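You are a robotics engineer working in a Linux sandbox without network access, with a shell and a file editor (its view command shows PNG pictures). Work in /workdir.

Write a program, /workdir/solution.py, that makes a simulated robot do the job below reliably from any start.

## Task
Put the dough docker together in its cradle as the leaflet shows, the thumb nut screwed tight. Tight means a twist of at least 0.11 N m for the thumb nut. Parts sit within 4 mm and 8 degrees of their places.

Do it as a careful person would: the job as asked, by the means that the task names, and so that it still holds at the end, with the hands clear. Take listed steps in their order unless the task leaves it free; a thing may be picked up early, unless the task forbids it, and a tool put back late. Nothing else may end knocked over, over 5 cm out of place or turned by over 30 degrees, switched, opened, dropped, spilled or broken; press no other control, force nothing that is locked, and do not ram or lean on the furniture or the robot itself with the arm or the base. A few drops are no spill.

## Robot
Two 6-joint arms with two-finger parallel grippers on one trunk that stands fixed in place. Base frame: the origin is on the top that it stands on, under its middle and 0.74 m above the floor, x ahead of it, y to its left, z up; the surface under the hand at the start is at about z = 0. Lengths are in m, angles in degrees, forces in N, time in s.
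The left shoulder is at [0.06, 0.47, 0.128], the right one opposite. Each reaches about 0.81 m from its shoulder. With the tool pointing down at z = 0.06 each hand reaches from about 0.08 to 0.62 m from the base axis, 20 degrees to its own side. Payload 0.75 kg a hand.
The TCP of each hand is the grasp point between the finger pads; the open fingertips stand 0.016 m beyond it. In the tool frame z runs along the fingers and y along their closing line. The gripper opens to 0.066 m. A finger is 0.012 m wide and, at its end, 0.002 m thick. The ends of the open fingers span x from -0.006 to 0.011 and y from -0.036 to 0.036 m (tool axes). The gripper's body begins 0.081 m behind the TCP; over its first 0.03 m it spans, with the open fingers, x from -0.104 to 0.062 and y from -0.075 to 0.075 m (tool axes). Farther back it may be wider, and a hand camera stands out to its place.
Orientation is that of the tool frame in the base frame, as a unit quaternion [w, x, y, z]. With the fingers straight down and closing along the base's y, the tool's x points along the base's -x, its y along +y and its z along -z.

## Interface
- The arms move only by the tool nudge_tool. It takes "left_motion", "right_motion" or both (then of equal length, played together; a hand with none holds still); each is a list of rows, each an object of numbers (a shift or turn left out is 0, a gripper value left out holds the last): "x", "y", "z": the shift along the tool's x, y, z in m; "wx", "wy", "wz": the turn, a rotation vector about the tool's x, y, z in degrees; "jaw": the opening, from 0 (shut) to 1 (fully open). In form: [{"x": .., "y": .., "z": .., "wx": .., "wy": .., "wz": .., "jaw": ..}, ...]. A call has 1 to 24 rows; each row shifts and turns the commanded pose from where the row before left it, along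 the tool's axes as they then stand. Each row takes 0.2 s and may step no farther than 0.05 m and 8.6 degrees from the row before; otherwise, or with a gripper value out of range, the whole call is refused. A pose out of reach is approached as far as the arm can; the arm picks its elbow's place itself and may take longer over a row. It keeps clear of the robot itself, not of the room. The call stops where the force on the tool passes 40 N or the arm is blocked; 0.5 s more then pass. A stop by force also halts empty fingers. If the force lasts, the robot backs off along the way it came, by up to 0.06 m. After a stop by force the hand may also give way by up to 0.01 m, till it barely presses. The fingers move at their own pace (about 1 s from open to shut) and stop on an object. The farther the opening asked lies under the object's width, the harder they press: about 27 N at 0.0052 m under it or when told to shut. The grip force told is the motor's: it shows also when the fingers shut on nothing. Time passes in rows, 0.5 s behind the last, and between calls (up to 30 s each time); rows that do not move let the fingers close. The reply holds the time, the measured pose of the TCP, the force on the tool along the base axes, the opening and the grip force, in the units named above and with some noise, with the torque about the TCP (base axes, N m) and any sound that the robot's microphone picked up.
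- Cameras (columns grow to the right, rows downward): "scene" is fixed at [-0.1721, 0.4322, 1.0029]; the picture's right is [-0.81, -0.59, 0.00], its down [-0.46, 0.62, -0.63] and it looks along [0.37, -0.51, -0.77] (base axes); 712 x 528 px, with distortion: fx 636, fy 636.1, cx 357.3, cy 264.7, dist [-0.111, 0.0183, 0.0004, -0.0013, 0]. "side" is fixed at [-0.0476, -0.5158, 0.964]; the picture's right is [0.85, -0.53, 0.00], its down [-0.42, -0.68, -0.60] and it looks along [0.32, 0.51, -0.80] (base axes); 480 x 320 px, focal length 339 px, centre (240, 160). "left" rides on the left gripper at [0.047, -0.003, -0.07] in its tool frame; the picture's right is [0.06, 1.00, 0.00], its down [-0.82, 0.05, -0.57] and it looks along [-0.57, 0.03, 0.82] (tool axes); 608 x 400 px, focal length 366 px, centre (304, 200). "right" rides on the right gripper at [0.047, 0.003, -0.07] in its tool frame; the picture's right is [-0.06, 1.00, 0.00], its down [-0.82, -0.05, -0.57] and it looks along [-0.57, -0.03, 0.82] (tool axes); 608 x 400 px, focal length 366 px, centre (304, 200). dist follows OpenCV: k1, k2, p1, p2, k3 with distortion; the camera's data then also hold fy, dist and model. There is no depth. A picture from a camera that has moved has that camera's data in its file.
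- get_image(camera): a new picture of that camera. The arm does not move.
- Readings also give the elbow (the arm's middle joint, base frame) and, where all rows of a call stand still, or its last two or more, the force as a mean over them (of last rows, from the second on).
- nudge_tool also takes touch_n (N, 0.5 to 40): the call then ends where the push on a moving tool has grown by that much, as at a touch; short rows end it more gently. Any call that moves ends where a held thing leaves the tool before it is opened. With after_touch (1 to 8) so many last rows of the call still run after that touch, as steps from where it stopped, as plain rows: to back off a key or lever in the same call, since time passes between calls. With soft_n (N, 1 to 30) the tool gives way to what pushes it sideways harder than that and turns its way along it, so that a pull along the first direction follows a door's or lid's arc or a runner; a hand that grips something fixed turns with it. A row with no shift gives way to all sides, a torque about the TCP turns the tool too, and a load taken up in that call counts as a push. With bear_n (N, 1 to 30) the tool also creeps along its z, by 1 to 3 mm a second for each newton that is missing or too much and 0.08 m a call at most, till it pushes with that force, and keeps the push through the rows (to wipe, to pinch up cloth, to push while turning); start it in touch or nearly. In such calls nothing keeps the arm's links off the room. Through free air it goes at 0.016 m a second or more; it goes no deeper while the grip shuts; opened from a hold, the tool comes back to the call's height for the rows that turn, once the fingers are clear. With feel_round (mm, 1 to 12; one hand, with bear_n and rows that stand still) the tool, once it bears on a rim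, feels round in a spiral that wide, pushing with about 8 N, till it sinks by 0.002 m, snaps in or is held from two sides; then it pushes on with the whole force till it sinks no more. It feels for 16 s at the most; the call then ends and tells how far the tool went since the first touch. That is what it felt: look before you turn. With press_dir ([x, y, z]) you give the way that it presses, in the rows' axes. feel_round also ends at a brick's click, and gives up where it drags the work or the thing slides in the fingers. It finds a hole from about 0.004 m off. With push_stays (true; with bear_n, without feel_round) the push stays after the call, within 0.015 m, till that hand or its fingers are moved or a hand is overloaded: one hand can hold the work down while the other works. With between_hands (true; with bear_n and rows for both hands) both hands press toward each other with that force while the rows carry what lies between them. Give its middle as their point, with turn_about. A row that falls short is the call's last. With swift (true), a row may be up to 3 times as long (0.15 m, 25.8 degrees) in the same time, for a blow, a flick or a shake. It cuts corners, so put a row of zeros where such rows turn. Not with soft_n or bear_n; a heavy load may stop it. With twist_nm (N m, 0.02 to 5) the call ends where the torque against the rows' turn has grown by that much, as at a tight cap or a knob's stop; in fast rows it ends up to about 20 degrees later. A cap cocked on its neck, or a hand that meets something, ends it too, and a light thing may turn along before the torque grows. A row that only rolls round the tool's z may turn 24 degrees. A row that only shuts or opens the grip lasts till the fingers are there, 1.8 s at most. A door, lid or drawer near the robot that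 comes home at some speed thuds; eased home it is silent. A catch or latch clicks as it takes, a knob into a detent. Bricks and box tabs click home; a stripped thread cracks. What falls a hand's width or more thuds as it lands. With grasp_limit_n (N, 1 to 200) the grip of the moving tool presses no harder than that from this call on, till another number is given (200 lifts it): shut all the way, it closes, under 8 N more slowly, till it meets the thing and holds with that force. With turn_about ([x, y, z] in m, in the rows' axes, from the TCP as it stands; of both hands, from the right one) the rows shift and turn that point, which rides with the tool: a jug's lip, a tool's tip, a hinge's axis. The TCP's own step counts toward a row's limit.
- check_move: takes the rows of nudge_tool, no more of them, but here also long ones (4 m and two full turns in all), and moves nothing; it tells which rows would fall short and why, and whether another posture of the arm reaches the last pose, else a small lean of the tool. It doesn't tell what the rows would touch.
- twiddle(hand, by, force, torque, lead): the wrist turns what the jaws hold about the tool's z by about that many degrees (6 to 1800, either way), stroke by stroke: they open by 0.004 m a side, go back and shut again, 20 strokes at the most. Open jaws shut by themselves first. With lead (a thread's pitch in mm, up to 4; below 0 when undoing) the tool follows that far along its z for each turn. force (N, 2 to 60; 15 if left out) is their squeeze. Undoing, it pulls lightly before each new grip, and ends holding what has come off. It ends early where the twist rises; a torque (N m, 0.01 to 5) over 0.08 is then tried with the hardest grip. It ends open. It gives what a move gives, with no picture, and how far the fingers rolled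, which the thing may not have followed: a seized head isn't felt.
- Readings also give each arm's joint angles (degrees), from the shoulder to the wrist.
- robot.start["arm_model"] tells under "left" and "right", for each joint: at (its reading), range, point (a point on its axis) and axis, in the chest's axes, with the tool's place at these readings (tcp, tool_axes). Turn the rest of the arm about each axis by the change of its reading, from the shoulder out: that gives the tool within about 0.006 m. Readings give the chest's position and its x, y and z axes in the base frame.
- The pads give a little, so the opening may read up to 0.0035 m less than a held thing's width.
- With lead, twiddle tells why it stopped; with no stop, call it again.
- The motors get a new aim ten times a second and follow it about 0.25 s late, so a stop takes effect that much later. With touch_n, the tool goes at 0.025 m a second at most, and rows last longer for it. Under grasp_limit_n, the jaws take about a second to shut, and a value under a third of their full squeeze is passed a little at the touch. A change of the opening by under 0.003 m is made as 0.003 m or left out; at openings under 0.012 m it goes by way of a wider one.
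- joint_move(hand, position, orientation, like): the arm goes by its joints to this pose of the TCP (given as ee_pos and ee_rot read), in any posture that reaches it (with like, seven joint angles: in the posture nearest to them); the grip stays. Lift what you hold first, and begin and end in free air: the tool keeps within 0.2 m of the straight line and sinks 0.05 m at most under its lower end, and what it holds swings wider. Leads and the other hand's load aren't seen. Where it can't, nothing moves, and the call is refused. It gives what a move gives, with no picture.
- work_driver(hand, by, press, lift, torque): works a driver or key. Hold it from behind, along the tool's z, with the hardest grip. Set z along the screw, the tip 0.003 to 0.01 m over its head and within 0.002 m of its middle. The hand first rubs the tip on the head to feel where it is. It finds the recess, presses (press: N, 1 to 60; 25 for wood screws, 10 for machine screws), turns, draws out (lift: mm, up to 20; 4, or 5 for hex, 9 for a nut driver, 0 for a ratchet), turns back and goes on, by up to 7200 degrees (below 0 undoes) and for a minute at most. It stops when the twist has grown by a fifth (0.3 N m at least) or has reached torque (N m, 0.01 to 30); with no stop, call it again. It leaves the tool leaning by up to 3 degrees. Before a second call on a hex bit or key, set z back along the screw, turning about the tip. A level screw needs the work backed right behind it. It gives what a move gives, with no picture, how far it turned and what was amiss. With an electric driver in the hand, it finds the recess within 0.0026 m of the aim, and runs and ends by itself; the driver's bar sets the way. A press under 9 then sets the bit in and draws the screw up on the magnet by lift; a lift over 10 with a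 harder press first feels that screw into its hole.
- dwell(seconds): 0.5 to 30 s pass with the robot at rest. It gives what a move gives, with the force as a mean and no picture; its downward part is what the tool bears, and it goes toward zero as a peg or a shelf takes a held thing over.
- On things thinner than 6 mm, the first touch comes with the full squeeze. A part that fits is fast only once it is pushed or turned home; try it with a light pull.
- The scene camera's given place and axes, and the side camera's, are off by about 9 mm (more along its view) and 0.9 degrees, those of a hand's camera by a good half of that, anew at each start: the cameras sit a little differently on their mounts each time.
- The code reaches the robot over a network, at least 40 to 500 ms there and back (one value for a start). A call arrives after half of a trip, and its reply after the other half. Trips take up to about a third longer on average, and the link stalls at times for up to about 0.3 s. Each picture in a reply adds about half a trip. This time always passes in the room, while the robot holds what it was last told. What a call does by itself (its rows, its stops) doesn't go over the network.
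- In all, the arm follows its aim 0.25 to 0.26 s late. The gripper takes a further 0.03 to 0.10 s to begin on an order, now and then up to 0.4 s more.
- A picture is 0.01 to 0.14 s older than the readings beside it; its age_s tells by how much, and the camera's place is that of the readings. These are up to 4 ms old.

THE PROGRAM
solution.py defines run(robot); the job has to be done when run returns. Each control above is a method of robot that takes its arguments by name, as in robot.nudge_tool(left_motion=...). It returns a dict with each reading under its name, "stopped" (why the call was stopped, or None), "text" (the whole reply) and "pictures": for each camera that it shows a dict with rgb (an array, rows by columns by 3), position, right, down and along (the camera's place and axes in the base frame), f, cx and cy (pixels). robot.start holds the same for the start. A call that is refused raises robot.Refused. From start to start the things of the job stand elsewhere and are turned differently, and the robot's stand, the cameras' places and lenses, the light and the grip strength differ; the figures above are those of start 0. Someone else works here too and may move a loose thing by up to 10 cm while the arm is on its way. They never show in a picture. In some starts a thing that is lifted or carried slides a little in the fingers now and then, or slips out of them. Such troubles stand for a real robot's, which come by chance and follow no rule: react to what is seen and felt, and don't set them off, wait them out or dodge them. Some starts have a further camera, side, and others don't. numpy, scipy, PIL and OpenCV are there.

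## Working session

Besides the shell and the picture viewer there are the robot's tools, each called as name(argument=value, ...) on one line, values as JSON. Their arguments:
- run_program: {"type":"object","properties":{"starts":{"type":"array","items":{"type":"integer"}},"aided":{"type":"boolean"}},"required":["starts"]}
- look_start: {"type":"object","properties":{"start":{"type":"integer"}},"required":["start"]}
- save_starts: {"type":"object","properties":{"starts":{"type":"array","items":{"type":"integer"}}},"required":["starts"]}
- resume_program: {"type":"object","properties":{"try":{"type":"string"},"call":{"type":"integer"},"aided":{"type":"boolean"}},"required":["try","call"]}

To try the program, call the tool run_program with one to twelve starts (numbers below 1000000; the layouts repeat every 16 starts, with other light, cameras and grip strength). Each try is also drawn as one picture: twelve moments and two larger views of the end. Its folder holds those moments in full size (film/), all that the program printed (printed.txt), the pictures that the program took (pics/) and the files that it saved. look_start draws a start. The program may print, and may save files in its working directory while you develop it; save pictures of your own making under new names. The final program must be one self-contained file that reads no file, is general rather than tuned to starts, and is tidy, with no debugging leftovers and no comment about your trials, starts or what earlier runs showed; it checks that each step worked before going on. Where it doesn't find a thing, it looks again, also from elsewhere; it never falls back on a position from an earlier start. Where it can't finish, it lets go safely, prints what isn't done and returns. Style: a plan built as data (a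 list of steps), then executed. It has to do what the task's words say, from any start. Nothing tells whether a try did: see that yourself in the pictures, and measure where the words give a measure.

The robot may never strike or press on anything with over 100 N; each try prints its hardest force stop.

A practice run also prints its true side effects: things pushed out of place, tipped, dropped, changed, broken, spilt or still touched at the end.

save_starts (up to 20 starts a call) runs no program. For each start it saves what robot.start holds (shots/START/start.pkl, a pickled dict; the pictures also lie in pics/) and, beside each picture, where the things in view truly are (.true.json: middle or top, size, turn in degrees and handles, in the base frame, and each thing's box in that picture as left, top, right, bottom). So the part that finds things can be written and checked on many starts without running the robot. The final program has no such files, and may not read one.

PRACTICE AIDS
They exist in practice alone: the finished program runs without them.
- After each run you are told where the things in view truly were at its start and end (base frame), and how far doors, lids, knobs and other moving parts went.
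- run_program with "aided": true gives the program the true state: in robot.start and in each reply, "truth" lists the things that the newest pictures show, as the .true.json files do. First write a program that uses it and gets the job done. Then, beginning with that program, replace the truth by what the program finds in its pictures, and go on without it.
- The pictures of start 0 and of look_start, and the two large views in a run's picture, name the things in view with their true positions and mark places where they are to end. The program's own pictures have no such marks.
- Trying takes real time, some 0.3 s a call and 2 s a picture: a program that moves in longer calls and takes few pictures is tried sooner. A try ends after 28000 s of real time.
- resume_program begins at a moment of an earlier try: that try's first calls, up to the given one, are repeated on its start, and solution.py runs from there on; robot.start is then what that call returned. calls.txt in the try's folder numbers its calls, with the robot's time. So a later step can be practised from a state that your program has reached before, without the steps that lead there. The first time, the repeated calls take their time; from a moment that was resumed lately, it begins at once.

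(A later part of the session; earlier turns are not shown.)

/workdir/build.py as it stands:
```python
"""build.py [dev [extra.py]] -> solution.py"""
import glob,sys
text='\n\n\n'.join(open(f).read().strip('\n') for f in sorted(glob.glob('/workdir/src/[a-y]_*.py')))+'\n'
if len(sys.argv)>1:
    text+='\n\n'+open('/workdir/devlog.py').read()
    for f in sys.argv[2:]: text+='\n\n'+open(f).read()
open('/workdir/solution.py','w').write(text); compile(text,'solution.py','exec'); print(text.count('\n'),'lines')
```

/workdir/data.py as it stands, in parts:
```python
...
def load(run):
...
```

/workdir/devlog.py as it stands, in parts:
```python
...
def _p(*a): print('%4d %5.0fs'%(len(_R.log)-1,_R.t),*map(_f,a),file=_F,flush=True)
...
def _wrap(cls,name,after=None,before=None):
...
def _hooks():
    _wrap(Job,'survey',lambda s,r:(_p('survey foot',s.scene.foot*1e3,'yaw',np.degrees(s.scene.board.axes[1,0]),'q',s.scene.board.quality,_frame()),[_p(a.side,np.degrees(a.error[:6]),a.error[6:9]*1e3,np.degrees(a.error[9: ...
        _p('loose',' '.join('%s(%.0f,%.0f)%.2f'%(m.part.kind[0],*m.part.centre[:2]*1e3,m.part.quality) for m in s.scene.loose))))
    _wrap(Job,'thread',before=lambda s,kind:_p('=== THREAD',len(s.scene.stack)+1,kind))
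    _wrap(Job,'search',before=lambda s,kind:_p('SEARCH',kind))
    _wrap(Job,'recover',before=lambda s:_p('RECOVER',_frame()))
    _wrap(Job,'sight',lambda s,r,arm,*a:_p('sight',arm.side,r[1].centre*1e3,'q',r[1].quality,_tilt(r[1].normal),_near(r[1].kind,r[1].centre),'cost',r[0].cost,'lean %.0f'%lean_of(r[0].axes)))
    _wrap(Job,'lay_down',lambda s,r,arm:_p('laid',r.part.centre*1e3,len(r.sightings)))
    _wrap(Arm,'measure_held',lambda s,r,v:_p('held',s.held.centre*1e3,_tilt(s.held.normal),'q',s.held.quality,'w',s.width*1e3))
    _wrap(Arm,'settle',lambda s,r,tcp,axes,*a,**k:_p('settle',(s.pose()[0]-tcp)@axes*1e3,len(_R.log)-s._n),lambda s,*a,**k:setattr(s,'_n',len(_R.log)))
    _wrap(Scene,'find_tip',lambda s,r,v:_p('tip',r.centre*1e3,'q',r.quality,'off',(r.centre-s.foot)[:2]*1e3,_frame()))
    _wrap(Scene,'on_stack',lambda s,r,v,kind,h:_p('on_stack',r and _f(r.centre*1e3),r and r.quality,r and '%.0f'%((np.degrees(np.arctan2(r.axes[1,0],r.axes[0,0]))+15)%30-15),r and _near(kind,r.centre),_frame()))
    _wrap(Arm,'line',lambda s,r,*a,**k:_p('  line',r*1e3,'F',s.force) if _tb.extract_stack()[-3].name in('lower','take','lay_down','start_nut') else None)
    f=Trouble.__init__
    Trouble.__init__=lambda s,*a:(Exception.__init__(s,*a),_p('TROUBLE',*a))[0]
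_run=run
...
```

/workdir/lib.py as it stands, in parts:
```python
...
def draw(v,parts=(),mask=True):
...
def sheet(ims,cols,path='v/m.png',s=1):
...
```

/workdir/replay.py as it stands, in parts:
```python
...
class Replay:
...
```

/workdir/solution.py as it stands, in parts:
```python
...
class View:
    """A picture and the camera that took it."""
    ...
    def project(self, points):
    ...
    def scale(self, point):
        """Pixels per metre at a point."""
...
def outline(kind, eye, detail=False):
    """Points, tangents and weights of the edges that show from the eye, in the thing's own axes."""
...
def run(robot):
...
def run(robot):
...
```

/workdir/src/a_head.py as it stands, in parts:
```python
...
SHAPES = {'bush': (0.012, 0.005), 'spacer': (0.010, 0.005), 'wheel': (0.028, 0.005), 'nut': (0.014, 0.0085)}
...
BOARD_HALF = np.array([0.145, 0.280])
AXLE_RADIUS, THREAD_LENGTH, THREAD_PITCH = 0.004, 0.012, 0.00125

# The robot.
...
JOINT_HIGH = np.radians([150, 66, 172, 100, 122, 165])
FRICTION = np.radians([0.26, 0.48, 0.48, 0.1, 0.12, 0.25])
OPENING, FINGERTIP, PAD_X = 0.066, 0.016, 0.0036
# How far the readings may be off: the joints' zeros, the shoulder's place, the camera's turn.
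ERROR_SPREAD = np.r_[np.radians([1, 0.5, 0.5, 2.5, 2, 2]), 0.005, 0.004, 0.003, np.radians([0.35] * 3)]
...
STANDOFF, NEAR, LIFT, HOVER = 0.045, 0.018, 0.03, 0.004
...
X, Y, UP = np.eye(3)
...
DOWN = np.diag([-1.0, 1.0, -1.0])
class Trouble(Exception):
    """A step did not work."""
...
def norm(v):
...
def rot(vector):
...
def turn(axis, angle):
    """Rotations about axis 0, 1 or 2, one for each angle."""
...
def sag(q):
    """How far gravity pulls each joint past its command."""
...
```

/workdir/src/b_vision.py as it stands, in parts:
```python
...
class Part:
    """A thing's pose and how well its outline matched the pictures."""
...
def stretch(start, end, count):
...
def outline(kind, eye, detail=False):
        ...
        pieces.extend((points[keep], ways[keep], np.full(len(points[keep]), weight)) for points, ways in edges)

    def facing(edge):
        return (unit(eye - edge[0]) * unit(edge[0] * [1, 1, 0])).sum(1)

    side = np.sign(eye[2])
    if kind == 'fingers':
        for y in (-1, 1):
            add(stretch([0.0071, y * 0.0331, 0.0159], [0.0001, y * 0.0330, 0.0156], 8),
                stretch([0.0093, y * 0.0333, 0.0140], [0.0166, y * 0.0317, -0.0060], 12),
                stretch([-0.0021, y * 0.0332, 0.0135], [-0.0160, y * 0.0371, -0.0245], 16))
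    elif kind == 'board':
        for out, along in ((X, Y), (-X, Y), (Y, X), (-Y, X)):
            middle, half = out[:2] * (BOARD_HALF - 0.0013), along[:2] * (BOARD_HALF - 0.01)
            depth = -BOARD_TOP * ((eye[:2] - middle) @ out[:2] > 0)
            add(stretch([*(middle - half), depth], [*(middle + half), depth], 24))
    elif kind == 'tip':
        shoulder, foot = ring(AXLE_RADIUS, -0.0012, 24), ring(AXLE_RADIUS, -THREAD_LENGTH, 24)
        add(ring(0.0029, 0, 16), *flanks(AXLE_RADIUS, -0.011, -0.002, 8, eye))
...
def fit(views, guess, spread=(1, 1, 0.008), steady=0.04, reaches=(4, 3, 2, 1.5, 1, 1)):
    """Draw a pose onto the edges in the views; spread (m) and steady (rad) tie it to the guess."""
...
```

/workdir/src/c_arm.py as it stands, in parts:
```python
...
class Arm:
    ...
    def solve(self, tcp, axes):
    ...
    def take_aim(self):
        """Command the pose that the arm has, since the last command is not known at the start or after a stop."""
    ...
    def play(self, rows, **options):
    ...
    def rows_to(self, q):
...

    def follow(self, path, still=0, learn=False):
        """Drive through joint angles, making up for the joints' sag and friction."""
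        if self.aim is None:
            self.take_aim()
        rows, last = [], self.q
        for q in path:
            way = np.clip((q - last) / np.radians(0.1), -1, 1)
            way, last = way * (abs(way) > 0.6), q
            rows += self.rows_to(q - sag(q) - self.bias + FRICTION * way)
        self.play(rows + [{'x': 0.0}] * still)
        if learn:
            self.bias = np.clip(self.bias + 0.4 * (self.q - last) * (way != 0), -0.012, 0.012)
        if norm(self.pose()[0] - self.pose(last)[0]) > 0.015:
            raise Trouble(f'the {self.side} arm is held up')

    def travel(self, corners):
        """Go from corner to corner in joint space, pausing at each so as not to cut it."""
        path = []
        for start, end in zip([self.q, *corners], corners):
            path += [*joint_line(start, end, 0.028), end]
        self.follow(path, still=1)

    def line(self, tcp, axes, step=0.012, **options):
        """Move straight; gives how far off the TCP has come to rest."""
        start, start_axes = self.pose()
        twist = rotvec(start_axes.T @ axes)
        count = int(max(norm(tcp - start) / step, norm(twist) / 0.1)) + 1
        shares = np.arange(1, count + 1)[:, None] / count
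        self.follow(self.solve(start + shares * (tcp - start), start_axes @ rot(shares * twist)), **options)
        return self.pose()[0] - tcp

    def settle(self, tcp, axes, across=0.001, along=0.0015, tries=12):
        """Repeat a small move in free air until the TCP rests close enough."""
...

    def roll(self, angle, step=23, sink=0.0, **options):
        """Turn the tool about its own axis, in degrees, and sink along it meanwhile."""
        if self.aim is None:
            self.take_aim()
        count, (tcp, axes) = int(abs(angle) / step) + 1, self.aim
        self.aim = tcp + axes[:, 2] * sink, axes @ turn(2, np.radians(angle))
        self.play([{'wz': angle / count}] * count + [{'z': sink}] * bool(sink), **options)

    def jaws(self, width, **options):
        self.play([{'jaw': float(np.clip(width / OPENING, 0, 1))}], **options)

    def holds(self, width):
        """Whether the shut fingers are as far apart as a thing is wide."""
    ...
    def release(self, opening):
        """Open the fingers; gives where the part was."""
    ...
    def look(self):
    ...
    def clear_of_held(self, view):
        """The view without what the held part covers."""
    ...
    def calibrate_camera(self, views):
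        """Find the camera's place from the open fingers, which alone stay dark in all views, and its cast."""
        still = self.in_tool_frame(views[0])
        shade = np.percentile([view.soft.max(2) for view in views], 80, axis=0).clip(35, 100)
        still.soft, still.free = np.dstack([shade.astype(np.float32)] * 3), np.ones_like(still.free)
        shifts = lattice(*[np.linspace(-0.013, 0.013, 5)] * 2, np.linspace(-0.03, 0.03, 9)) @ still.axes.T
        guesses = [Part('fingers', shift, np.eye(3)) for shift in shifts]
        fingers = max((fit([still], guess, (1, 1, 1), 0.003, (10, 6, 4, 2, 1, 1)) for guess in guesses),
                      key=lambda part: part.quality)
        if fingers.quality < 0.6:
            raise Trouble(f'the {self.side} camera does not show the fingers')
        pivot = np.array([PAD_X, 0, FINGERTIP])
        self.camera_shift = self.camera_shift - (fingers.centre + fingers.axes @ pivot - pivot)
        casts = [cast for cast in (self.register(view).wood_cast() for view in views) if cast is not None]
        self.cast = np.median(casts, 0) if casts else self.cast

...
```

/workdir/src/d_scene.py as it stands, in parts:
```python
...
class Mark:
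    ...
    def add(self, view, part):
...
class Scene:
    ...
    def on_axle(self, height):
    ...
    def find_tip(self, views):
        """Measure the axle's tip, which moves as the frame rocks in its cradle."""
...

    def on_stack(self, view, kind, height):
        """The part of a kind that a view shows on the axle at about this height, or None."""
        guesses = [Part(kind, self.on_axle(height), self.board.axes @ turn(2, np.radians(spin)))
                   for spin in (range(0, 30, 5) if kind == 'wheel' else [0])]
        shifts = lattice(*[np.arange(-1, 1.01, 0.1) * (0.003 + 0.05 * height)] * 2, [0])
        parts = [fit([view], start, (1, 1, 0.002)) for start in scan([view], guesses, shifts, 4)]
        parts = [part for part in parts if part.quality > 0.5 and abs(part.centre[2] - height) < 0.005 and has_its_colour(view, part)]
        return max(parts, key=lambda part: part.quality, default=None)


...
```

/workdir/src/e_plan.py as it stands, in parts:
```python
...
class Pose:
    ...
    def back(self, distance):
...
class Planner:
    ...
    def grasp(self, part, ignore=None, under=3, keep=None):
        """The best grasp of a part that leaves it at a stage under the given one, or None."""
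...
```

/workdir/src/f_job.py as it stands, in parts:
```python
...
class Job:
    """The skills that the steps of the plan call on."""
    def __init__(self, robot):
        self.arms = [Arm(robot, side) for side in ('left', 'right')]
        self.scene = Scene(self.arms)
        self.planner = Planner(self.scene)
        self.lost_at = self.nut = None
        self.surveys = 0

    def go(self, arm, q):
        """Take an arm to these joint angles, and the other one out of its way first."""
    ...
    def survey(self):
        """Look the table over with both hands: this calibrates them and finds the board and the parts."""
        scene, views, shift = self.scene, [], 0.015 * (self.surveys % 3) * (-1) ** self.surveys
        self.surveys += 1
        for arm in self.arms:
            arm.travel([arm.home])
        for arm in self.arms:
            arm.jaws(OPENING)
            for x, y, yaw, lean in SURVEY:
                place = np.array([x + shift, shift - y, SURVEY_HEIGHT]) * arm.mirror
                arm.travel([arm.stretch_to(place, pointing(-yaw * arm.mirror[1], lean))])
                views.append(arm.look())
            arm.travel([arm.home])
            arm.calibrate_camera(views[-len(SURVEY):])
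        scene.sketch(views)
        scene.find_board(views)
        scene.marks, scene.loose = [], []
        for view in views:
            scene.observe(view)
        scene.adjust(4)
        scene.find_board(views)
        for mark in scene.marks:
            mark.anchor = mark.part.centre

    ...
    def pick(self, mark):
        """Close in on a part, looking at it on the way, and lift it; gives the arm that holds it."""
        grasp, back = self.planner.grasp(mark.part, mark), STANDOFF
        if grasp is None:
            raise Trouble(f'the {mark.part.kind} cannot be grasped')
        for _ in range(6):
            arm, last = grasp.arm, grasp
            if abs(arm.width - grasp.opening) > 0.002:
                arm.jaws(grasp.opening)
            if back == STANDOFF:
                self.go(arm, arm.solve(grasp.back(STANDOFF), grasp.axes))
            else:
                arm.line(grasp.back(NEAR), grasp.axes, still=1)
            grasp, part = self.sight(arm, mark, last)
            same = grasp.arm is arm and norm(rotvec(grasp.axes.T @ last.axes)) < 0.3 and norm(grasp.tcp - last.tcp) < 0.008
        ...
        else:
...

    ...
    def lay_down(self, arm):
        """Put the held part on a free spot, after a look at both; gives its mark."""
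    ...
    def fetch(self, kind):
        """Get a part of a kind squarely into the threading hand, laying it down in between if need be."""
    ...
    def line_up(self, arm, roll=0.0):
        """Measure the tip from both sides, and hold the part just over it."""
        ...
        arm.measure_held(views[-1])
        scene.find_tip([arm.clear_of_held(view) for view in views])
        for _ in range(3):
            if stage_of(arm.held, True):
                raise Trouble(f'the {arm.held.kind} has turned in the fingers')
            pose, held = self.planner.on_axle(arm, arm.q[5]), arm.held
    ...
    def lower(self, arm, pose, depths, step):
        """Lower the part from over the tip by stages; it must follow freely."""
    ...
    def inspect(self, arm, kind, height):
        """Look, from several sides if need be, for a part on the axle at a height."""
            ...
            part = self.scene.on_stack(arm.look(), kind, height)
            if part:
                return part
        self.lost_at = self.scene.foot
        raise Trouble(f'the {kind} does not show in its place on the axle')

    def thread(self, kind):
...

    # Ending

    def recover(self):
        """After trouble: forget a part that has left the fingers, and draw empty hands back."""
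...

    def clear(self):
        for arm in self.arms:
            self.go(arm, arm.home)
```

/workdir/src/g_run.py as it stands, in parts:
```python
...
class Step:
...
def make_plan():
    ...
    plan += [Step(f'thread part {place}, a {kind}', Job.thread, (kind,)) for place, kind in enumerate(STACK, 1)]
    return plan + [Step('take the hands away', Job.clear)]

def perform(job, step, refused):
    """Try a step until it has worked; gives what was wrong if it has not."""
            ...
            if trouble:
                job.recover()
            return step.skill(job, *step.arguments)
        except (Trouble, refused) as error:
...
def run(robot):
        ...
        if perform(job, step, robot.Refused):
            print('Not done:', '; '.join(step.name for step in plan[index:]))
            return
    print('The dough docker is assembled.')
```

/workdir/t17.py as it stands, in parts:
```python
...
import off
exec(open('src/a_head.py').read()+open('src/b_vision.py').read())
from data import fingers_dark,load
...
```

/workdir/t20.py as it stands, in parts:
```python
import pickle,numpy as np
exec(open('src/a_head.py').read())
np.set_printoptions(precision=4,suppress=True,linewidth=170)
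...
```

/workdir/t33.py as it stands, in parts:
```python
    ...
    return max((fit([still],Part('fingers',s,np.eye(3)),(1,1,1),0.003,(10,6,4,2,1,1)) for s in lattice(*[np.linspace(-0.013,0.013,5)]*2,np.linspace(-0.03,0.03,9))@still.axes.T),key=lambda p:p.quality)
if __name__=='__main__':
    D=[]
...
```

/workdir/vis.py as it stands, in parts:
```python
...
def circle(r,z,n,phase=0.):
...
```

```bash
cd /workdir && python - <<'EOF'
import re
s=open('src/b_vision.py').read()
s=s.replace('''            add(stretch([0.0071, y * 0.0331, 0.0159], [0.0001, y * 0.0330, 0.0156], 8),
                stretch([0.0093, y * 0.0333, 0.0140], [0.0166, y * 0.0317, -0.0060], 12),
''','''            add(stretch([0.0071, y * 0.0331, 0.0159], [0.0001, y * 0.0330, 0.0156], 8),
''')
open('src/b_vision.py','w').write(s)
s=open('src/c_arm.py').read()
s=s.replace("fingers.quality < 0.6","fingers.quality < 0.75")
a=s.index('    def follow('); b=s.index('    def travel(')
s=s[:a]+'''    def follow(self, path, learn=False):
        """Drive through joint angles, making up for the joints' sag and, while they move, their friction."""
        if self.aim is None:
            self.take_aim()
        rows, last = [], self.q
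        for q in path:
            way = np.clip((q - last) / np.radians(0.1), -1, 1)
            way, last = way * (abs(way) > 0.6), q
            rows += self.rows_to(q - sag(q) - self.bias + FRICTION * way)
        self.play(rows + [{'x': 0.0}] + self.rows_to(last - sag(last) - self.bias))
        if learn:
            self.bias = np.clip(self.bias + 0.4 * (self.q - last) * (way != 0), -0.012, 0.012)
        if norm(self.pose()[0] - self.pose(last)[0]) > 0.015:
            raise Trouble(f'the {self.side} arm is held up')

'''+s[b:]
s=s.replace("self.follow(path, still=1)","self.follow(path)")
s=s.replace("def line(self, tcp, axes, step=0.012, **options):","def line(self, tcp, axes, step=0.012, learn=False):").replace("start_axes @ rot(shares * twist)), **options)","start_axes @ rot(shares * twist)), learn)")
a=s.index('    def roll('); b=s.index('    def jaws(')
s=s[:a]+'''    def roll(self, angle, step, **options):
        """Turn the tool about its own axis, in degrees; gives whether a rising twist ended the turn."""
        if self.aim is None:
            self.take_aim()
        count = int(np.ceil(abs(angle) / step))
        self.aim = self.aim[0], self.aim[1] @ turn(2, np.radians(angle))
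        try:
            self.play([{'wz': float(angle / count)}] * count, **options)
        except Trouble as stop:
            if 'torque grew' not in str(stop):
                raise
        return self.aim is None

    def twist(self):
        """The torque against a turn to the right, as the mean of some readings."""
        torques = []
        for _ in range(4):
            self.play([{'x': 0.0}])
            torques.append(-self.torque @ self.pose()[1][:, 2])
        return np.mean(torques)

'''+s[b:]
s=s.replace('''    def jaws(self, width, **options):
        self.play([{'jaw': float(np.clip(width / OPENING, 0, 1))}], **options)
''','''    def jaws(self, width):
        if not width or abs(width - self.width) > 0.002:
            self.play([{'jaw': float(min(width / OPENING, 1))}])
''')
open('src/c_arm.py','w').write(s)

s=open('src/a_head.py').read()
s=s.replace("AXLE_RADIUS, THREAD_LENGTH, THREAD_PITCH = 0.004, 0.012, 0.00125\n","AXLE_RADIUS, THREAD_LENGTH = 0.004, 0.012\nNUT_STARTED, NUT_HOME = 0.180, 0.173\nTIGHT = 0.11\n")
s=s.replace("FRICTION = np.radians([0.26, 0.48, 0.48, 0.1, 0.12, 0.25])\n","FRICTION = np.radians([0.26, 0.48, 0.48, 0.1, 0.12, 0.25])\nROLL_FRICTION, WOUND_BACK, STROKE = 0.05, np.radians(-148), 288\n")
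open('src/a_head.py','w').write(s)

s=open('src/f_job.py').read()
s=s.replace(", still=1)",")")
s=s.replace('''            if abs(arm.width - grasp.opening) > 0.002:
                arm.jaws(grasp.opening)
''','''            arm.jaws(grasp.opening)
''').replace('''        if abs(arm.width - grasp.opening) > 0.002:
            arm.jaws(grasp.opening)
''','''        arm.jaws(grasp.opening)
''')
s=s.replace("        self.lost_at = self.nut = None\n","        self.lost_at = None\n")
s=s.replace('''            if part:
                return part
        self.lost_at = self.scene.foot
        raise Trouble(f'the {kind} does not show in its place on the axle')
''','''            if part:
                return part
        self.lost_at = self.scene.foot
        raise Trouble(f'the {kind} does not show in its place on the axle')
''')
s=s.replace('''    # Ending
''','''    # The nut

    def start_nut(self):
        """Set the nut on the tip and give it a first turn."""
        arm = self.fetch('nut')
        pose = self.line_up(arm, WOUND_BACK)
        try:
            self.lower(arm, pose, (0.001, 0.004), 0.003)
            arm.line(pose.back(-HOVER - 0.006), pose.axes)
            arm.roll(STROKE - np.degrees(arm.q[5] - WOUND_BACK), 12, twist_nm=0.08)
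        finally:
            arm.release(0.044)
            arm.line(pose.back(0.012), arm.pose()[1])
        self.inspect(arm, 'nut', NUT_STARTED)

    def grip_nut(self, arm, nut, axes):
        """Look at the nut on the axle, take hold of it and bring the frame upright; gives the nut."""
        nut, seat = self.scene.on_stack(arm.look(), 'nut', nut.centre[2], nut.centre), axes[:, 2] * 0.0102
        if nut is None:
            raise Trouble('the nut does not show under the hand')
        arm.settle(nut.centre - seat, axes, tries=4)
        arm.jaws(0)
        if not arm.holds(2 * SHAPES['nut'][0]):
            raise Trouble('the fingers did not close on the nut')
        nut.centre[:2] = self.scene.foot[:2]
        arm.line(nut.centre - seat - UP * 0.0015, axes, 0.003)
        return nut

    def over_nut(self, arm, nut):
        """Open the hand over the nut with the wrist wound back; gives the tool's axes."""
        axes = arm.pose(np.r_[arm.solve(nut.centre, DOWN)[:5], WOUND_BACK])[1]
        arm.jaws(0.044)
        self.go(arm, arm.solve(nut.centre + UP * 0.038, axes))
        return axes

    def draw_up(self, arm):
        """Turn the seated nut on by small steps; gives whether it is tight."""
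        for _ in range(6):
            arm.roll(4, 1)
            twist = arm.twist() - ROLL_FRICTION
            if twist > 1.4 * TIGHT:
                break
        return twist > 1.1 * TIGHT

    def tighten_nut(self):
        """Screw the nut down stroke by stroke until it stands the twist asked for."""
        arm = self.planner.threader
        nut = self.inspect(arm, 'nut', (NUT_STARTED + NUT_HOME) / 2)
        axes = self.over_nut(arm, nut)
        try:
            for _ in range(14):
                nut = self.grip_nut(arm, nut, axes)
                if arm.roll(STROKE, 12, twist_nm=0.08) and self.draw_up(arm):
                    break
                arm.jaws(0.044)
                arm.roll(np.degrees(WOUND_BACK - arm.q[5]), 23)
            else:
                raise Trouble('the nut does not get tight')
        finally:
            arm.jaws(0.044)
            arm.line(arm.pose()[0] + UP * 0.035, arm.pose()[1])
        if self.inspect(arm, 'nut', NUT_HOME).centre[2] > NUT_HOME + 0.003:
            raise Trouble('the nut is stuck over its seat')

    def stand_frame(self):
        """Stand the frame upright again if the work has rocked it in its cradle."""
        arm = self.planner.threader
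        for _ in range(3):
            nut = self.inspect(arm, 'nut', NUT_HOME)
            if norm((nut.centre - self.scene.foot)[:2]) < 0.002:
                return
            axes = self.over_nut(arm, nut)
            try:
                self.grip_nut(arm, nut, axes)
            finally:
                arm.jaws(0.044)
                arm.line(arm.pose()[0] + UP * 0.035, axes)

    # Ending
''')
s=s.replace('''        for arm in self.arms:
            if arm.held and arm.width < 0.005:
                self.lost_at, arm.held = arm.pose()[0], None
''','''        for arm in self.arms:
            if arm.held:
                arm.jaws(0)
            if arm.held and arm.width < 0.005:
                self.lost_at, arm.held = arm.pose()[0], None
''')
s=s.replace('''        scene.find_tip([arm.clear_of_held(view) for view in views])
''','''        scene.find_tip([arm.clear_of_held(view) for view in views])
        if not scene.stack and not self.footed:
            scene.foot, self.footed = scene.tip * [1, 1, 0], True
''').replace("        self.surveys = 0\n","        self.surveys, self.footed = 0, False\n")
s=s.replace('''    def clear(self):
        for arm in self.arms:
            self.go(arm, arm.home)
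''','''    def clear(self):
        """Put down what the hands still hold, and take them away."""
        for arm in self.arms:
            if arm.held:
                self.lay_down(arm)
        for arm in self.arms:
            self.go(arm, arm.home)
''')
open('src/f_job.py','w').write(s)
s=open('src/d_scene.py').read()
s=s.replace('''    def on_stack(self, view, kind, height):''','''    def on_stack(self, view, kind, height, place=None):''').replace("guesses = [Part(kind, self.on_axle(height), ","guesses = [Part(kind, self.on_axle(height) if place is None else place, ")
s=s.replace("parts = [fit([view], start, (1, 1, 0.002)) for start","parts = [fit([view], start, (1, 1, 0.004)) for start").replace("abs(part.centre[2] - height) < 0.005","abs(part.centre[2] - height) < 0.006")
open('src/d_scene.py','w').write(s)
s=open('src/g_run.py').read()
s=s.replace("    return plan + [Step('take the hands away', Job.clear)]","""    return plan + [Step('start the thumb nut', Job.start_nut), Step('tighten the thumb nut', Job.tighten_nut, tries=4),
                   Step('stand the frame upright', Job.stand_frame, tries=2), Step('take the hands away', Job.clear)]""")
s=s.replace("""plan[index:]))
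            return
""","""plan[index:]))
            job.recover()
            perform(job, plan[-1], robot.Refused)
            return
""").replace("            job.recover()\n            perform(job, plan[-1]","            perform(job, plan[-1]")
open('src/g_run.py','w').write(s)
s=open('devlog.py').read()
s=s.replace("lambda s,r,v,kind,h:","lambda s,r,v,kind,*h:").replace("    f=Trouble.__init__\n","""    _wrap(Arm,'twist',lambda s,r:_p('twist',r))
    for n in('start_nut','tighten_nut','stand_frame'): _wrap(Job,n,before=lambda s,n=n:_p('===',n))
""")
open('devlog.py','w').write(s)
EOF
python build.py dev
```

```text
1651 lines
```

run_program(starts=[0,1,9], aided=true)

```text
start 0: the program ran to its end; ended at 341 s after 177 calls; force stops 0; side effects: none; picture: runs/012_start0/film.png
truly, at the start (base frame, m): end bush middle [0.136, -0.032, 0.005], turned 54.0 degrees; pin wheel middle [0.156, 0.085, 0.017], turned 90.0 degrees; wheel spacer middle [0.132, -0.276, 0.005], turned -88.0 degrees; pin wheel middle [0.305, 0.065, 0.019], turned -69.0 degrees; wheel spacer middle [0.229, -0.062, 0.019], turned -172.0 degrees; pin wheel middle [0.444, 0.086, 0.019], turned -80.0 degrees; wheel spacer middle [0.216, -0.236, 0.019], turned -42.0 degrees; pin wheel middle [0.191, -0.341, 0.019], turned -128.0 degrees; wheel spacer middle [0.381, -0.294, 0.019], turned -92.0 degrees; pin wheel middle [0.318, -0.349, 0.019], turned -60.0 degrees; wheel spacer middle [0.438, -0.006, 0.019], turned -124.0 degrees; pin wheel middle [0.449, -0.327, 0.019], turned 86.0 degrees; end bush middle [0.365, -0.023, 0.019], turned 29.0 degrees; thumb nut middle [0.397, -0.214, 0.023], turned -86.0 degrees; docker frame middle [0.331, -0.14, 0.095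], turned -90.0 degrees; napkin middle [0.311, -0.608, 0.02], its own corners [[0.301, -0.514, 0.0], [0.172, -0.622, 0.023], [0.398, -0.751, 0.0], [0.419, -0.629, 0.005]], 40% lying open
truly, at the end (base frame, m): end bush middle [0.235, -0.142, 0.038], turned 100.0 degrees; pin wheel middle [0.156, 0.085, 0.017], turned 90.0 degrees; wheel spacer middle [0.132, -0.276, 0.005], turned -88.0 degrees; pin wheel middle [0.305, 0.065, 0.019], turned -69.0 degrees; wheel spacer middle [0.178, -0.066, 0.019], turned 126.0 degrees; pin wheel middle [0.444, 0.086, 0.019], turned -80.0 degrees; wheel spacer middle [0.216, -0.236, 0.019], turned -42.0 degrees; pin wheel middle [0.235, -0.143, 0.048], turned -116.0 degrees; wheel spacer middle [0.381, -0.294, 0.019], turned -92.0 degrees; pin wheel middle [0.318, -0.349, 0.019], turned -60.0 degrees; wheel spacer middle [0.438, -0.006, 0.019], turned -124.0 degrees; pin wheel middle [0.449, -0.327, 0.019], turned 86.0 degrees; end bush middle [0.365, -0.023, 0.019], turned 29.0 degrees; thumb nut middle [0.397, -0.214, 0.023], turned -86.0 degrees; napkin middle [0.311, -0.608, 0.02], its own corners [[0.301, -0.514, 0.0], [0.172, -0.622, 0.023], [0.398, -0.751, 0.0], [0.419, -0.629, 0.005]], 40% lying open; docker frame middle [0.331, -0.141, 0.095], turned -88.0 degrees
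thread part 3, a spacer: the spacer does not go down the axle
thread part 3, a spacer: the spacer does not go down the axle
thread part 3, a spacer: the axle's tip was not found
thread part 3, a spacer: the axle's tip was not found
thread part 3, a spacer: the axle's tip was not found
thread part 3, a spacer: the axle's tip was not found
thread part 3, a spacer: the axle's tip was not found
thread part 3, a spacer: the axle's tip was not found
Not done: thread part 3, a spacer; thread part 4, a wheel; thread part 5, a spacer; thread part 6, a wheel; thread part 7, a spacer; thread part 8, a wheel; thread part 9, a spacer; thread part 10, a wheel; thread part 11, a spacer; thread part 12, a wheel; thread part 13, a bush; start the thumb nut; tighten the thumb nut; stand the frame upright; take the hands away

start 1: the program ran to its end; ended at 1344 s after 781 calls; force stops 0; side effects: none; picture: runs/012_start1/film.png
truly, at the start (base frame, m): end bush middle [0.212, 0.028, 0.019], turned 64.0 degrees; pin wheel middle [0.232, 0.219, 0.019], turned -107.0 degrees; wheel spacer middle [0.254, 0.12, 0.019], turned 39.0 degrees; pin wheel middle [0.355, 0.165, 0.019], turned -69.0 degrees; wheel spacer middle [0.463, -0.34, 0.005], turned -79.0 degrees; pin wheel middle [0.448, 0.153, 0.019], turned 46.0 degrees; wheel spacer middle [0.309, 0.239, 0.019], turned 123.0 degrees; pin wheel middle [0.23, -0.324, 0.018], turned 6.0 degrees; wheel spacer middle [0.485, -0.09, 0.019], turned 22.0 degrees; pin wheel middle [0.355, -0.245, 0.019], turned -27.0 degrees; wheel spacer middle [0.361, 0.034, 0.019], turned 96.0 degrees; pin wheel middle [0.478, -0.231, 0.019], turned -85.0 degrees; end bush middle [0.455, -0.169, 0.019], turned -153.0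 degrees; thumb nut middle [0.377, -0.143, 0.023], turned 118.0 degrees; docker frame middle [0.381, -0.04, 0.095], turned -90.0 degrees; docker board middle [0.355, -0.04, 0.054], turned -90.0 degrees
truly, at the end (base frame, m): end bush middle [0.285, -0.039, 0.038], turned 65.0 degrees; pin wheel middle [0.284, -0.039, 0.107], turned -149.0 degrees; wheel spacer middle [0.285, -0.039, 0.078], turned 4.0 degrees; pin wheel middle [0.284, -0.039, 0.048], turned -118.0 degrees; wheel spacer middle [0.284, -0.038, 0.137], turned -87.0 degrees; pin wheel middle [0.285, -0.038, 0.088], turned -29.0 degrees; wheel spacer middle [0.284, -0.039, 0.117], turned 49.0 degrees; pin wheel middle [0.285, -0.038, 0.147], turned -179.0 degrees; wheel spacer middle [0.284, -0.039, 0.097], turned -30.0 degrees; pin wheel middle [0.285, -0.039, 0.068], turned -27.0 degrees; pin wheel middle [0.285, -0.038, 0.127], turned -29.0 degrees; end bush middle [0.285, -0.038, 0.157], turned -129.0 degrees; thumb nut middle [0.285, -0.038, 0.173], turned -74.0 degrees; napkin middle [0.361, -0.508, 0.02], its own corners [[0.351, -0.415, 0.0], [0.222, -0.522, 0.023], [0.447, -0.651, 0.0], [0.469, -0.529, 0.005]], 40% lying open
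thread part 3, a spacer: the spacer does not go down the axle
thread part 6, a wheel: the wheel does not go down the axle
The dough docker is assembled.

start 9: the program ran to its end; ended at 1028 s after 650 calls; force stops 0; side effects: none; picture: runs/012_start9/film.png
truly, at the start (base frame, m): end bush middle [0.211, -0.209, 0.019], turned -98.0 degrees; pin wheel middle [0.188, 0.061, 0.01], turned 140.0 degrees; wheel spacer middle [0.176, -0.017, 0.005], turned 37.0 degrees; pin wheel middle [0.377, -0.034, 0.019], turned 8.0 degrees; wheel spacer middle [0.296, -0.231, 0.019], turned -39.0 degrees; pin wheel middle [0.404, 0.064, 0.019], turned -113.0 degrees; wheel spacer middle [0.287, 0.174, 0.005], turned 106.0 degrees; pin wheel middle [0.242, -0.328, 0.019], turned 103.0 degrees; wheel spacer middle [0.492, -0.226, 0.019], turned -80.0 degrees; pin wheel middle [0.355, -0.345, 0.019], turned -27.0 degrees; wheel spacer middle [0.487, -0.051, 0.019], turned -52.0 degrees; pin wheel middle [0.494, -0.302, 0.019], turned -157.0 degrees; end bush middle [0.402, -0.201, 0.019], turned -86.0 degrees; thumb nut middle [0.416, -0.261, 0.023], turned 133.0 degrees; docker frame middle [0.381, -0.14, 0.095], turned -90.0 degrees; docker board middle [0.355, -0.14, 0.054], turned -90.0 degrees
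truly, at the end (base frame, m): end bush middle [0.286, -0.139, 0.038], turned -112.0 degrees; pin wheel middle [0.285, -0.14, 0.107], turned 179.0 degrees; wheel spacer middle [0.285, -0.139, 0.078], turned 17.0 degrees; pin wheel middle [0.285, -0.14, 0.048], turned -1.0 degrees; wheel spacer middle [0.286, -0.14, 0.058], turned -30.0 degrees; pin wheel middle [0.285, -0.14, 0.127], turned -152.0 degrees; wheel spacer middle [0.286, -0.14, 0.137], turned 80.0 degrees; pin wheel middle [0.285, -0.139, 0.068], turned 118.0 degrees; wheel spacer middle [0.286, -0.14, 0.097], turned -99.0 degrees; pin wheel middle [0.285, -0.14, 0.088], turned -2.0 degrees; wheel spacer middle [0.286, -0.14, 0.117], turned -81.0 degrees; pin wheel middle [0.286, -0.14, 0.147], turned -151.0 degrees; end bush middle [0.286, -0.14, 0.157], turned -107.0 degrees; thumb nut middle [0.285, -0.14, 0.173], turned -54.0 degrees; napkin middle [0.361, -0.608, 0.02], its own corners [[0.351, -0.515, 0.0], [0.222, -0.622, 0.023], [0.447, -0.751, 0.0], [0.469, -0.629, 0.005]], 40% lying open; docker frame middle [0.381, -0.14, 0.095], turned -90.0 degrees
thread part 7, a spacer: the spacer is not where it was
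The dough docker is assembled.
```

```bash
cd /workdir && cut -c1-150 runs/012_start0/log.txt | head -130
```

```text
  36    89s survey foot [232.6 -137.3 0.0] yaw 0.272 q 0.540 [([0.331, -0.14, 0.095], 0)]
  36    89s left [-0.7 0.0 0.3 2.5 0.2 -1.1] [-1.4 0.7 -0.3] [0.3 0.3 -0.0] [3.2 4.0 -1.1]
  36    89s right [-0.3 0.0 0.1 2.2 0.4 -0.5] [1.4 -0.7 0.3] [-0.2 0.4 -0.0] [-14.9 -1.2 12.4]
  36    89s loose w(440,90)0.96 s(225,-59)0.98 s(434,-2)0.93 b(361,-19)0.96 w(447,-323)0.94 w(301,69)0.97 b(132,-30)0.97 w(152,88)0.92 s(379,-290)0.98
  36    89s === THREAD 1 bush
  40   115s sight right [132.5 -29.6 4.0] q 0.871 [-0.0 0.0] err[-3.5 2.4 -1.0] tilt 180 yaw 54.0 cost 0.443 lean 0
  42   117s sight right [132.5 -29.9 4.0] q 0.833 [-0.0 0.0] err[-3.5 2.1 -1.0] tilt 180 yaw 54.0 cost 0.442 lean 0
  44   122s settle [0.1 0.5 -0.5] 2
  45   123s   line [-0.5 -2.2 -0.5] F [-0.3 -1.2 0.1]
  46   125s settle [-0.0 -1.0 0.5] 1
  48   128s   line [0.2 -0.9 -3.4] F [-0.3 2.0 -1.0]
  49   128s held [4.1 0.1 11.4] [1.5 0.5] q 0.883 w 23.800
  53   135s held [3.5 0.0 12.3] [2.9 0.9] q 0.868 w 23.800
  53   135s tip [232.3 -136.6 175.2] q 0.657 off [-0.3 0.7] [([0.331, -0.14, 0.095], 0)]
  55   139s settle [0.2 0.4 0.2] 1
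  56   139s held [3.7 0.1 12.0] [3.2 0.4] q 0.859 w 23.800
  57   142s   line [-0.6 -0.3 0.4] F [-0.5 -0.7 0.5]
  58   143s   line [-1.1 -0.6 -0.4] F [0.4 -0.2 -0.8]
  59   145s   line [-0.1 -0.4 -0.1] F [0.7 -0.6 -0.1]
  60   147s   line [-0.7 -0.9 -0.2] F [-1.3 -0.7 -0.7]
  61   149s   line [-0.1 -0.5 -0.3] F [0.1 0.4 -0.2]
  62   152s   line [-0.3 -0.3 0.1] F [0.3 -0.1 -0.6]
  67   160s on_stack [231.0 -136.8 38.2] 0.868 0 err[-3.0 3.2 0.2] tilt 180 yaw 98.0 [([0.33, -0.14, 0.095], 0)]
  67   160s === THREAD 2 wheel
  69   165s sight right [189.0 -338.9 20.5] q 0.880 [-0.0 0.0] err[-2.0 2.1 1.5] tilt 0 yaw -128.0 cost 0.031 lean 0
  71   168s sight right [188.6 -339.1 20.3] q 0.891 [0.0 -0.0] err[-2.4 1.9 1.3] tilt 0 yaw -128.0 cost 0.031 lean 0
  72   170s settle [0.5 -0.6 0.7] 1
  73   172s   line [0.8 -0.8 -0.1] F [-0.2 -0.2 -1.5]
  73   172s settle [-0.1 -1.1 0.1] 0
  75   175s   line [1.0 -0.5 0.6] F [0.3 -0.6 0.2]
  76   175s held [3.4 0.1 11.9] [0.1 -0.5] q 0.859 w 53.700
  81   186s held [3.5 0.1 11.7] [-0.1 -0.6] q 0.867 w 53.700
  81   186s tip [231.2 -136.0 175.1] q 0.674 off [-1.1 0.6] [([0.33, -0.14, 0.095], 0)]
  84   192s settle [0.2 -0.2 0.3] 2
  85   192s held [3.4 0.1 11.9] [0.1 -0.3] q 0.857 w 53.700
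  86   194s   line [0.3 0.5 0.6] F [0.2 1.8 0.2]
  87   196s   line [0.6 -0.0 1.0] F [0.5 -0.4 -0.9]
  88   198s   line [0.5 0.0 0.5] F [-0.6 -0.3 -0.5]
  89   200s   line [0.4 -0.1 1.6] F [0.2 -1.4 -0.2]
  90   202s   line [0.2 0.6 0.9] F [0.0 0.1 -0.7]
  91   204s   line [0.2 -0.3 0.4] F [-1.2 -2.2 -1.4]
  96   212s on_stack [231.6 -136.2 49.5] 0.844 2 err[-3.4 2.8 1.5] tilt 1 yaw -119.0 [([0.331, -0.139, 0.095], 1)]
  96   212s === THREAD 3 spacer
  99   219s sight right [225.3 -59.2 19.2] q 0.865 [-0.0 0.0] err[-3.7 2.8 0.2] tilt 0 yaw -172.0 cost 0.032 lean 0
 101   222s sight right [225.2 -59.7 19.8] q 0.869 [-0.0 0.0] err[-3.8 2.3 0.8] tilt 0 yaw -172.0 cost 0.041 lean 0
 103   226s settle [0.5 -0.7 -1.4] 2
 104   228s   line [0.3 1.0 0.1] F [0.1 0.1 -0.3]
 104   228s settle [-1.0 0.3 -0.1] 0
 106   231s   line [-0.1 -0.3 -3.4] F [0.0 0.1 -0.9]
 107   231s held [3.7 -0.0 11.8] [0.6 -0.6] q 0.906 w 20.100
 111   238s held [3.8 -0.0 11.6] [1.4 -0.8] q 0.881 w 20.100
 111   238s tip [229.8 -131.1 171.9] q 0.636 off [-2.6 5.5] [([0.331, -0.139, 0.095], 1)]
 116   246s settle [-0.4 0.4 -1.7] 4
 117   246s held [3.9 0.0 11.4] [1.7 -0.4] q 0.888 w 20.100
 118   249s   line [-0.7 2.2 6.9] F [-0.6 0.5 10.4]
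 118   249s TROUBLE the spacer does not go down the axle
 119   250s RECOVER [([0.331, -0.14, 0.095], 0)]
 120   251s === THREAD 3 spacer
 124   257s held [3.4 -0.0 12.1] [3.4 -1.2] q 0.911 w 20.100
 124   257s tip [219.7 -123.4 175.4] q 0.570 off [-12.6 13.2] [([0.331, -0.14, 0.095], 0)]
 129   265s settle [0.3 0.2 1.6] 4
 130   265s held [3.1 -0.0 12.6] [6.5 0.3] q 0.872 w 20.100
 131   268s   line [-0.6 0.6 -0.9] F [-0.2 0.4 0.7]
 132   269s   line [-1.9 -0.3 -0.6] F [-0.4 -0.9 -0.6]
 133   271s   line [-0.8 -0.2 1.0] F [-0.5 -0.5 -0.3]
 134   273s   line [-1.1 0.3 1.0] F [0.7 0.9 -0.4]
 135   275s   line [-0.9 5.5 6.7] F [0.0 5.9 7.8]
 135   275s TROUBLE the spacer does not go down the axle
 136   278s RECOVER [([0.331, -0.14, 0.095], 0)]
 137   279s === THREAD 3 spacer
 141   284s held [3.1 -0.0 12.6] [6.8 -0.8] q 0.893 w 20.100
 141   284s TROUBLE the axle's tip was not found
 141   284s RECOVER [([0.331, -0.141, 0.095], 2)]
 142   286s === THREAD 3 spacer
 146   290s held [3.1 -0.0 12.6] [7.0 -0.7] q 0.903 w 20.100
 146   290s TROUBLE the axle's tip was not found
 146   290s RECOVER [([0.331, -0.141, 0.095], 2)]
 147   292s === THREAD 3 spacer
 151   296s held [3.1 -0.0 12.5] [6.9 -1.2] q 0.895 w 20.100
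 151   296s TROUBLE the axle's tip was not found
 151   296s RECOVER [([0.331, -0.141, 0.095], 2)]
 152   298s === THREAD 3 spacer
 156   303s held [3.1 -0.0 12.6] [6.9 -0.6] q 0.903 w 20.100
 156   303s TROUBLE the axle's tip was not found
 156   303s RECOVER [([0.331, -0.141, 0.095], 2)]
 157   304s === THREAD 3 spacer
 161   309s held [3.2 -0.1 12.4] [7.0 -1.2] q 0.901 w 20.100
 161   309s TROUBLE the axle's tip was not found
 161   309s RECOVER [([0.331, -0.141, 0.095], 2)]
 162   311s === THREAD 3 spacer
 166   315s held [3.1 -0.0 12.6] [7.0 -0.7] q 0.912 w 20.100
 166   315s TROUBLE the axle's tip was not found
 168   319s held [3.0 -0.0 12.8] [7.2 -1.2] q 0.840 w 20.100
 169   322s   line [-1.3 -0.5 0.7] F [0.1 -1.1 -0.4]
 170   324s   line [-1.0 -0.8 0.6] F [-0.7 -0.5 0.7]
 172   327s   line [-0.6 -1.0 -1.9] F [0.3 0.4 -0.8]
 173   327s laid [173.7 -63.2 19.0] 1
 177   341s END cpu 22 s pictures 51
```

View /workdir/runs/012_start9/film.png

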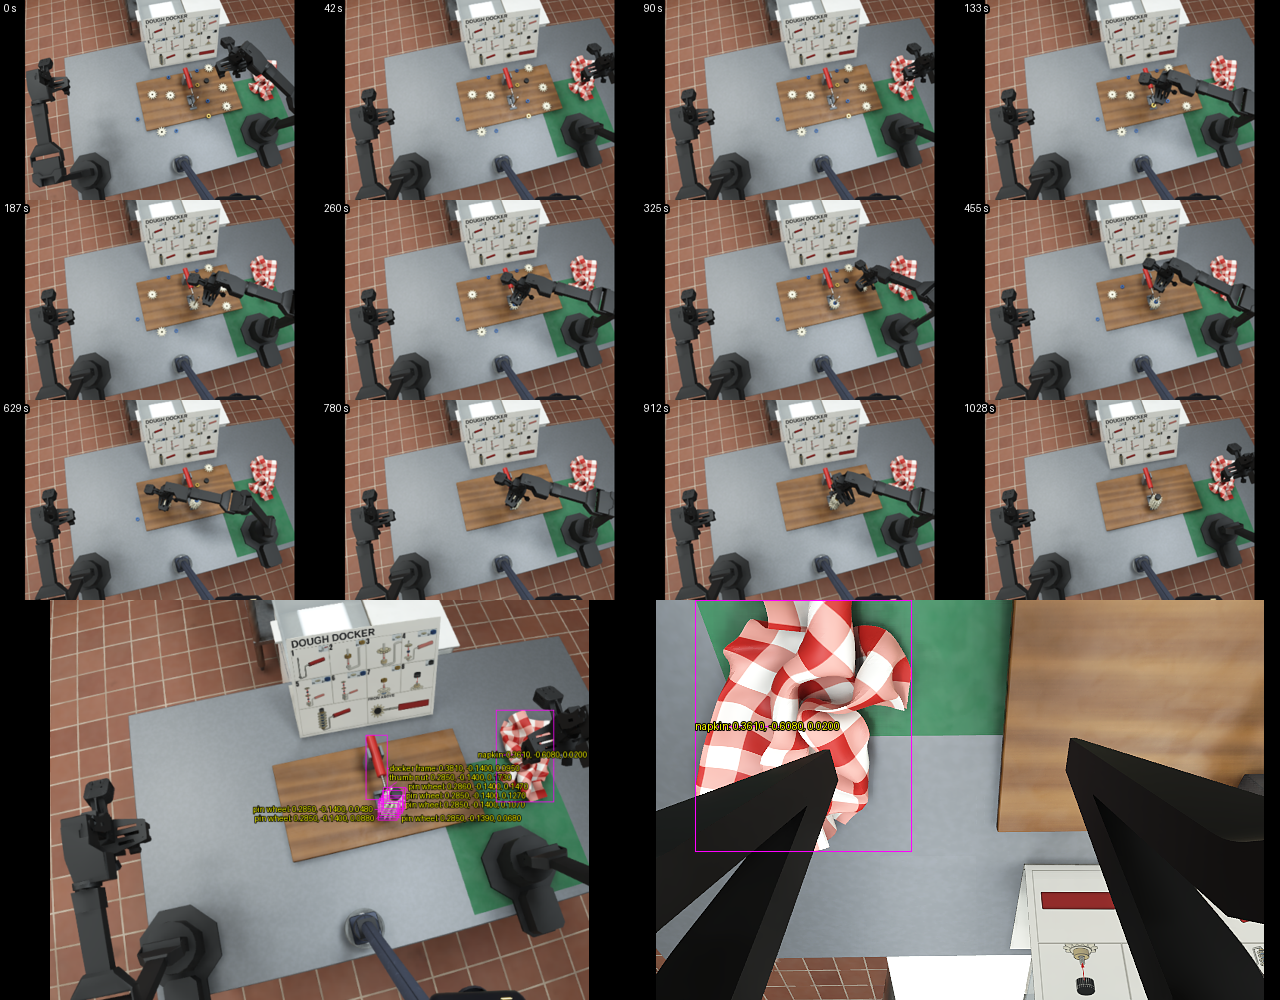

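```bash
cd /workdir && export OMP_NUM_THREADS=1 OPENBLAS_NUM_THREADS=1 && cat > t34.py <<'EOF'
"""collect the tip views of recorded runs"""
from replay import *
import glob,os,copy
def collect(run):
    import types,io
    mod=types.ModuleType('sol'); sys.modules['sol']=mod; G=mod.__dict__
    exec(compile(open(run+'/solution.py').read(),'solution.py','exec'),G); G['_F']=io.StringIO(); out=[]; rb=Replay(run); f=G['Scene'].find_tip
    def ft(s,views):
        rec=dict(run=run,call=rb.i,tip0=s.tip.copy(),foot=s.foot.copy(),stack=len(s.stack),found=None,
                 views=[dict(rgb=np.clip(v.soft,0,255).astype(np.float16),free=v.free,eye=v.eye,axes=v.axes,lens=v.lens,cast=v.cast) for v in views]); out.append(rec)
        r=f(s,views); rec['found']=(r.centre,r.quality); return r
    G['Scene'].find_tip=ft
    try: G['run'](rb)
    except Done: pass
    pickle.dump(out,open(run+'/tips.pkl','wb')); return run,len(out)
if __name__=='__main__':
    from multiprocessing import Pool
    print(Pool(2,maxtasksperchild=1).map(collect,[r for p in sys.argv[1:] for r in sorted(glob.glob(p)) if not os.path.exists(r+'/tips.pkl')],1))
EOF
time python t34.py 'runs/012_*' 2>&1 | tail -1
cat > t35.py <<'EOF'
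from lib import *
def tipviews(rec):
    V=[]
    for d in rec['views']:
        v=View.__new__(View); v.__dict__.update(d); v.soft=d['rgb'].astype(np.float32); v.distortion=np.zeros(5); V.append(v)
    return V
def crop(v,c,parts,label,r=0.022,n=200):
    u=v.project(c); k=n/2/(v.scale(c)*r); M=np.array([[k,0,n/2-k*u[0]],[0,k,n/2-k*u[1]]]); im=cv2.warpAffine(draw(v),M,(n,n),flags=cv2.INTER_CUBIC)
    for p in parts:
        for w in v.project(p.centre+outline(p.kind,(v.eye-p.centre)@p.axes,True)[0]@p.axes.T): cv2.circle(im,tuple(int(x) for x in (M@np.r_[w,1])*16),10,(0,255,0),-1,cv2.LINE_AA,4)
    cv2.putText(im,label,(2,12),0,0.4,(255,255,0),1); return im
if __name__=='__main__':
    ims=[]
    for run,idx in(('012_start0',(0,1,2,3)),('012_start1',(0,2,3,6,7,12,14,15)),('012_start9',(0,5,12,13))):
        R=pickle.load(open('runs/%s/tips.pkl'%run,'rb'))
        for i in idx:
            rec=R[i]
            for v in tipviews(rec): ims.append(crop(v,rec['foot']+UP*0.172,[Part('tip',rec['found'][0],np.eye(3))] if rec['found'] else [],'%s %d q%.2f'%(run[-2:],rec['stack'],rec['found'][1] if rec['found'] else 0)))
    sheet(ims,8)
EOF
python t35.py
```

```text
[('runs/012_start0', 0), ('runs/012_start1', 0), ('runs/012_start9', 0)]
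real	0m0.540s
user	0m0.518s
sys	0m0.135s
Traceback (most recent call last):
  File "/workdir/t35.py", line 17, in <module>
    rec=R[i]
        ~^^^
IndexError: list index out of range
```

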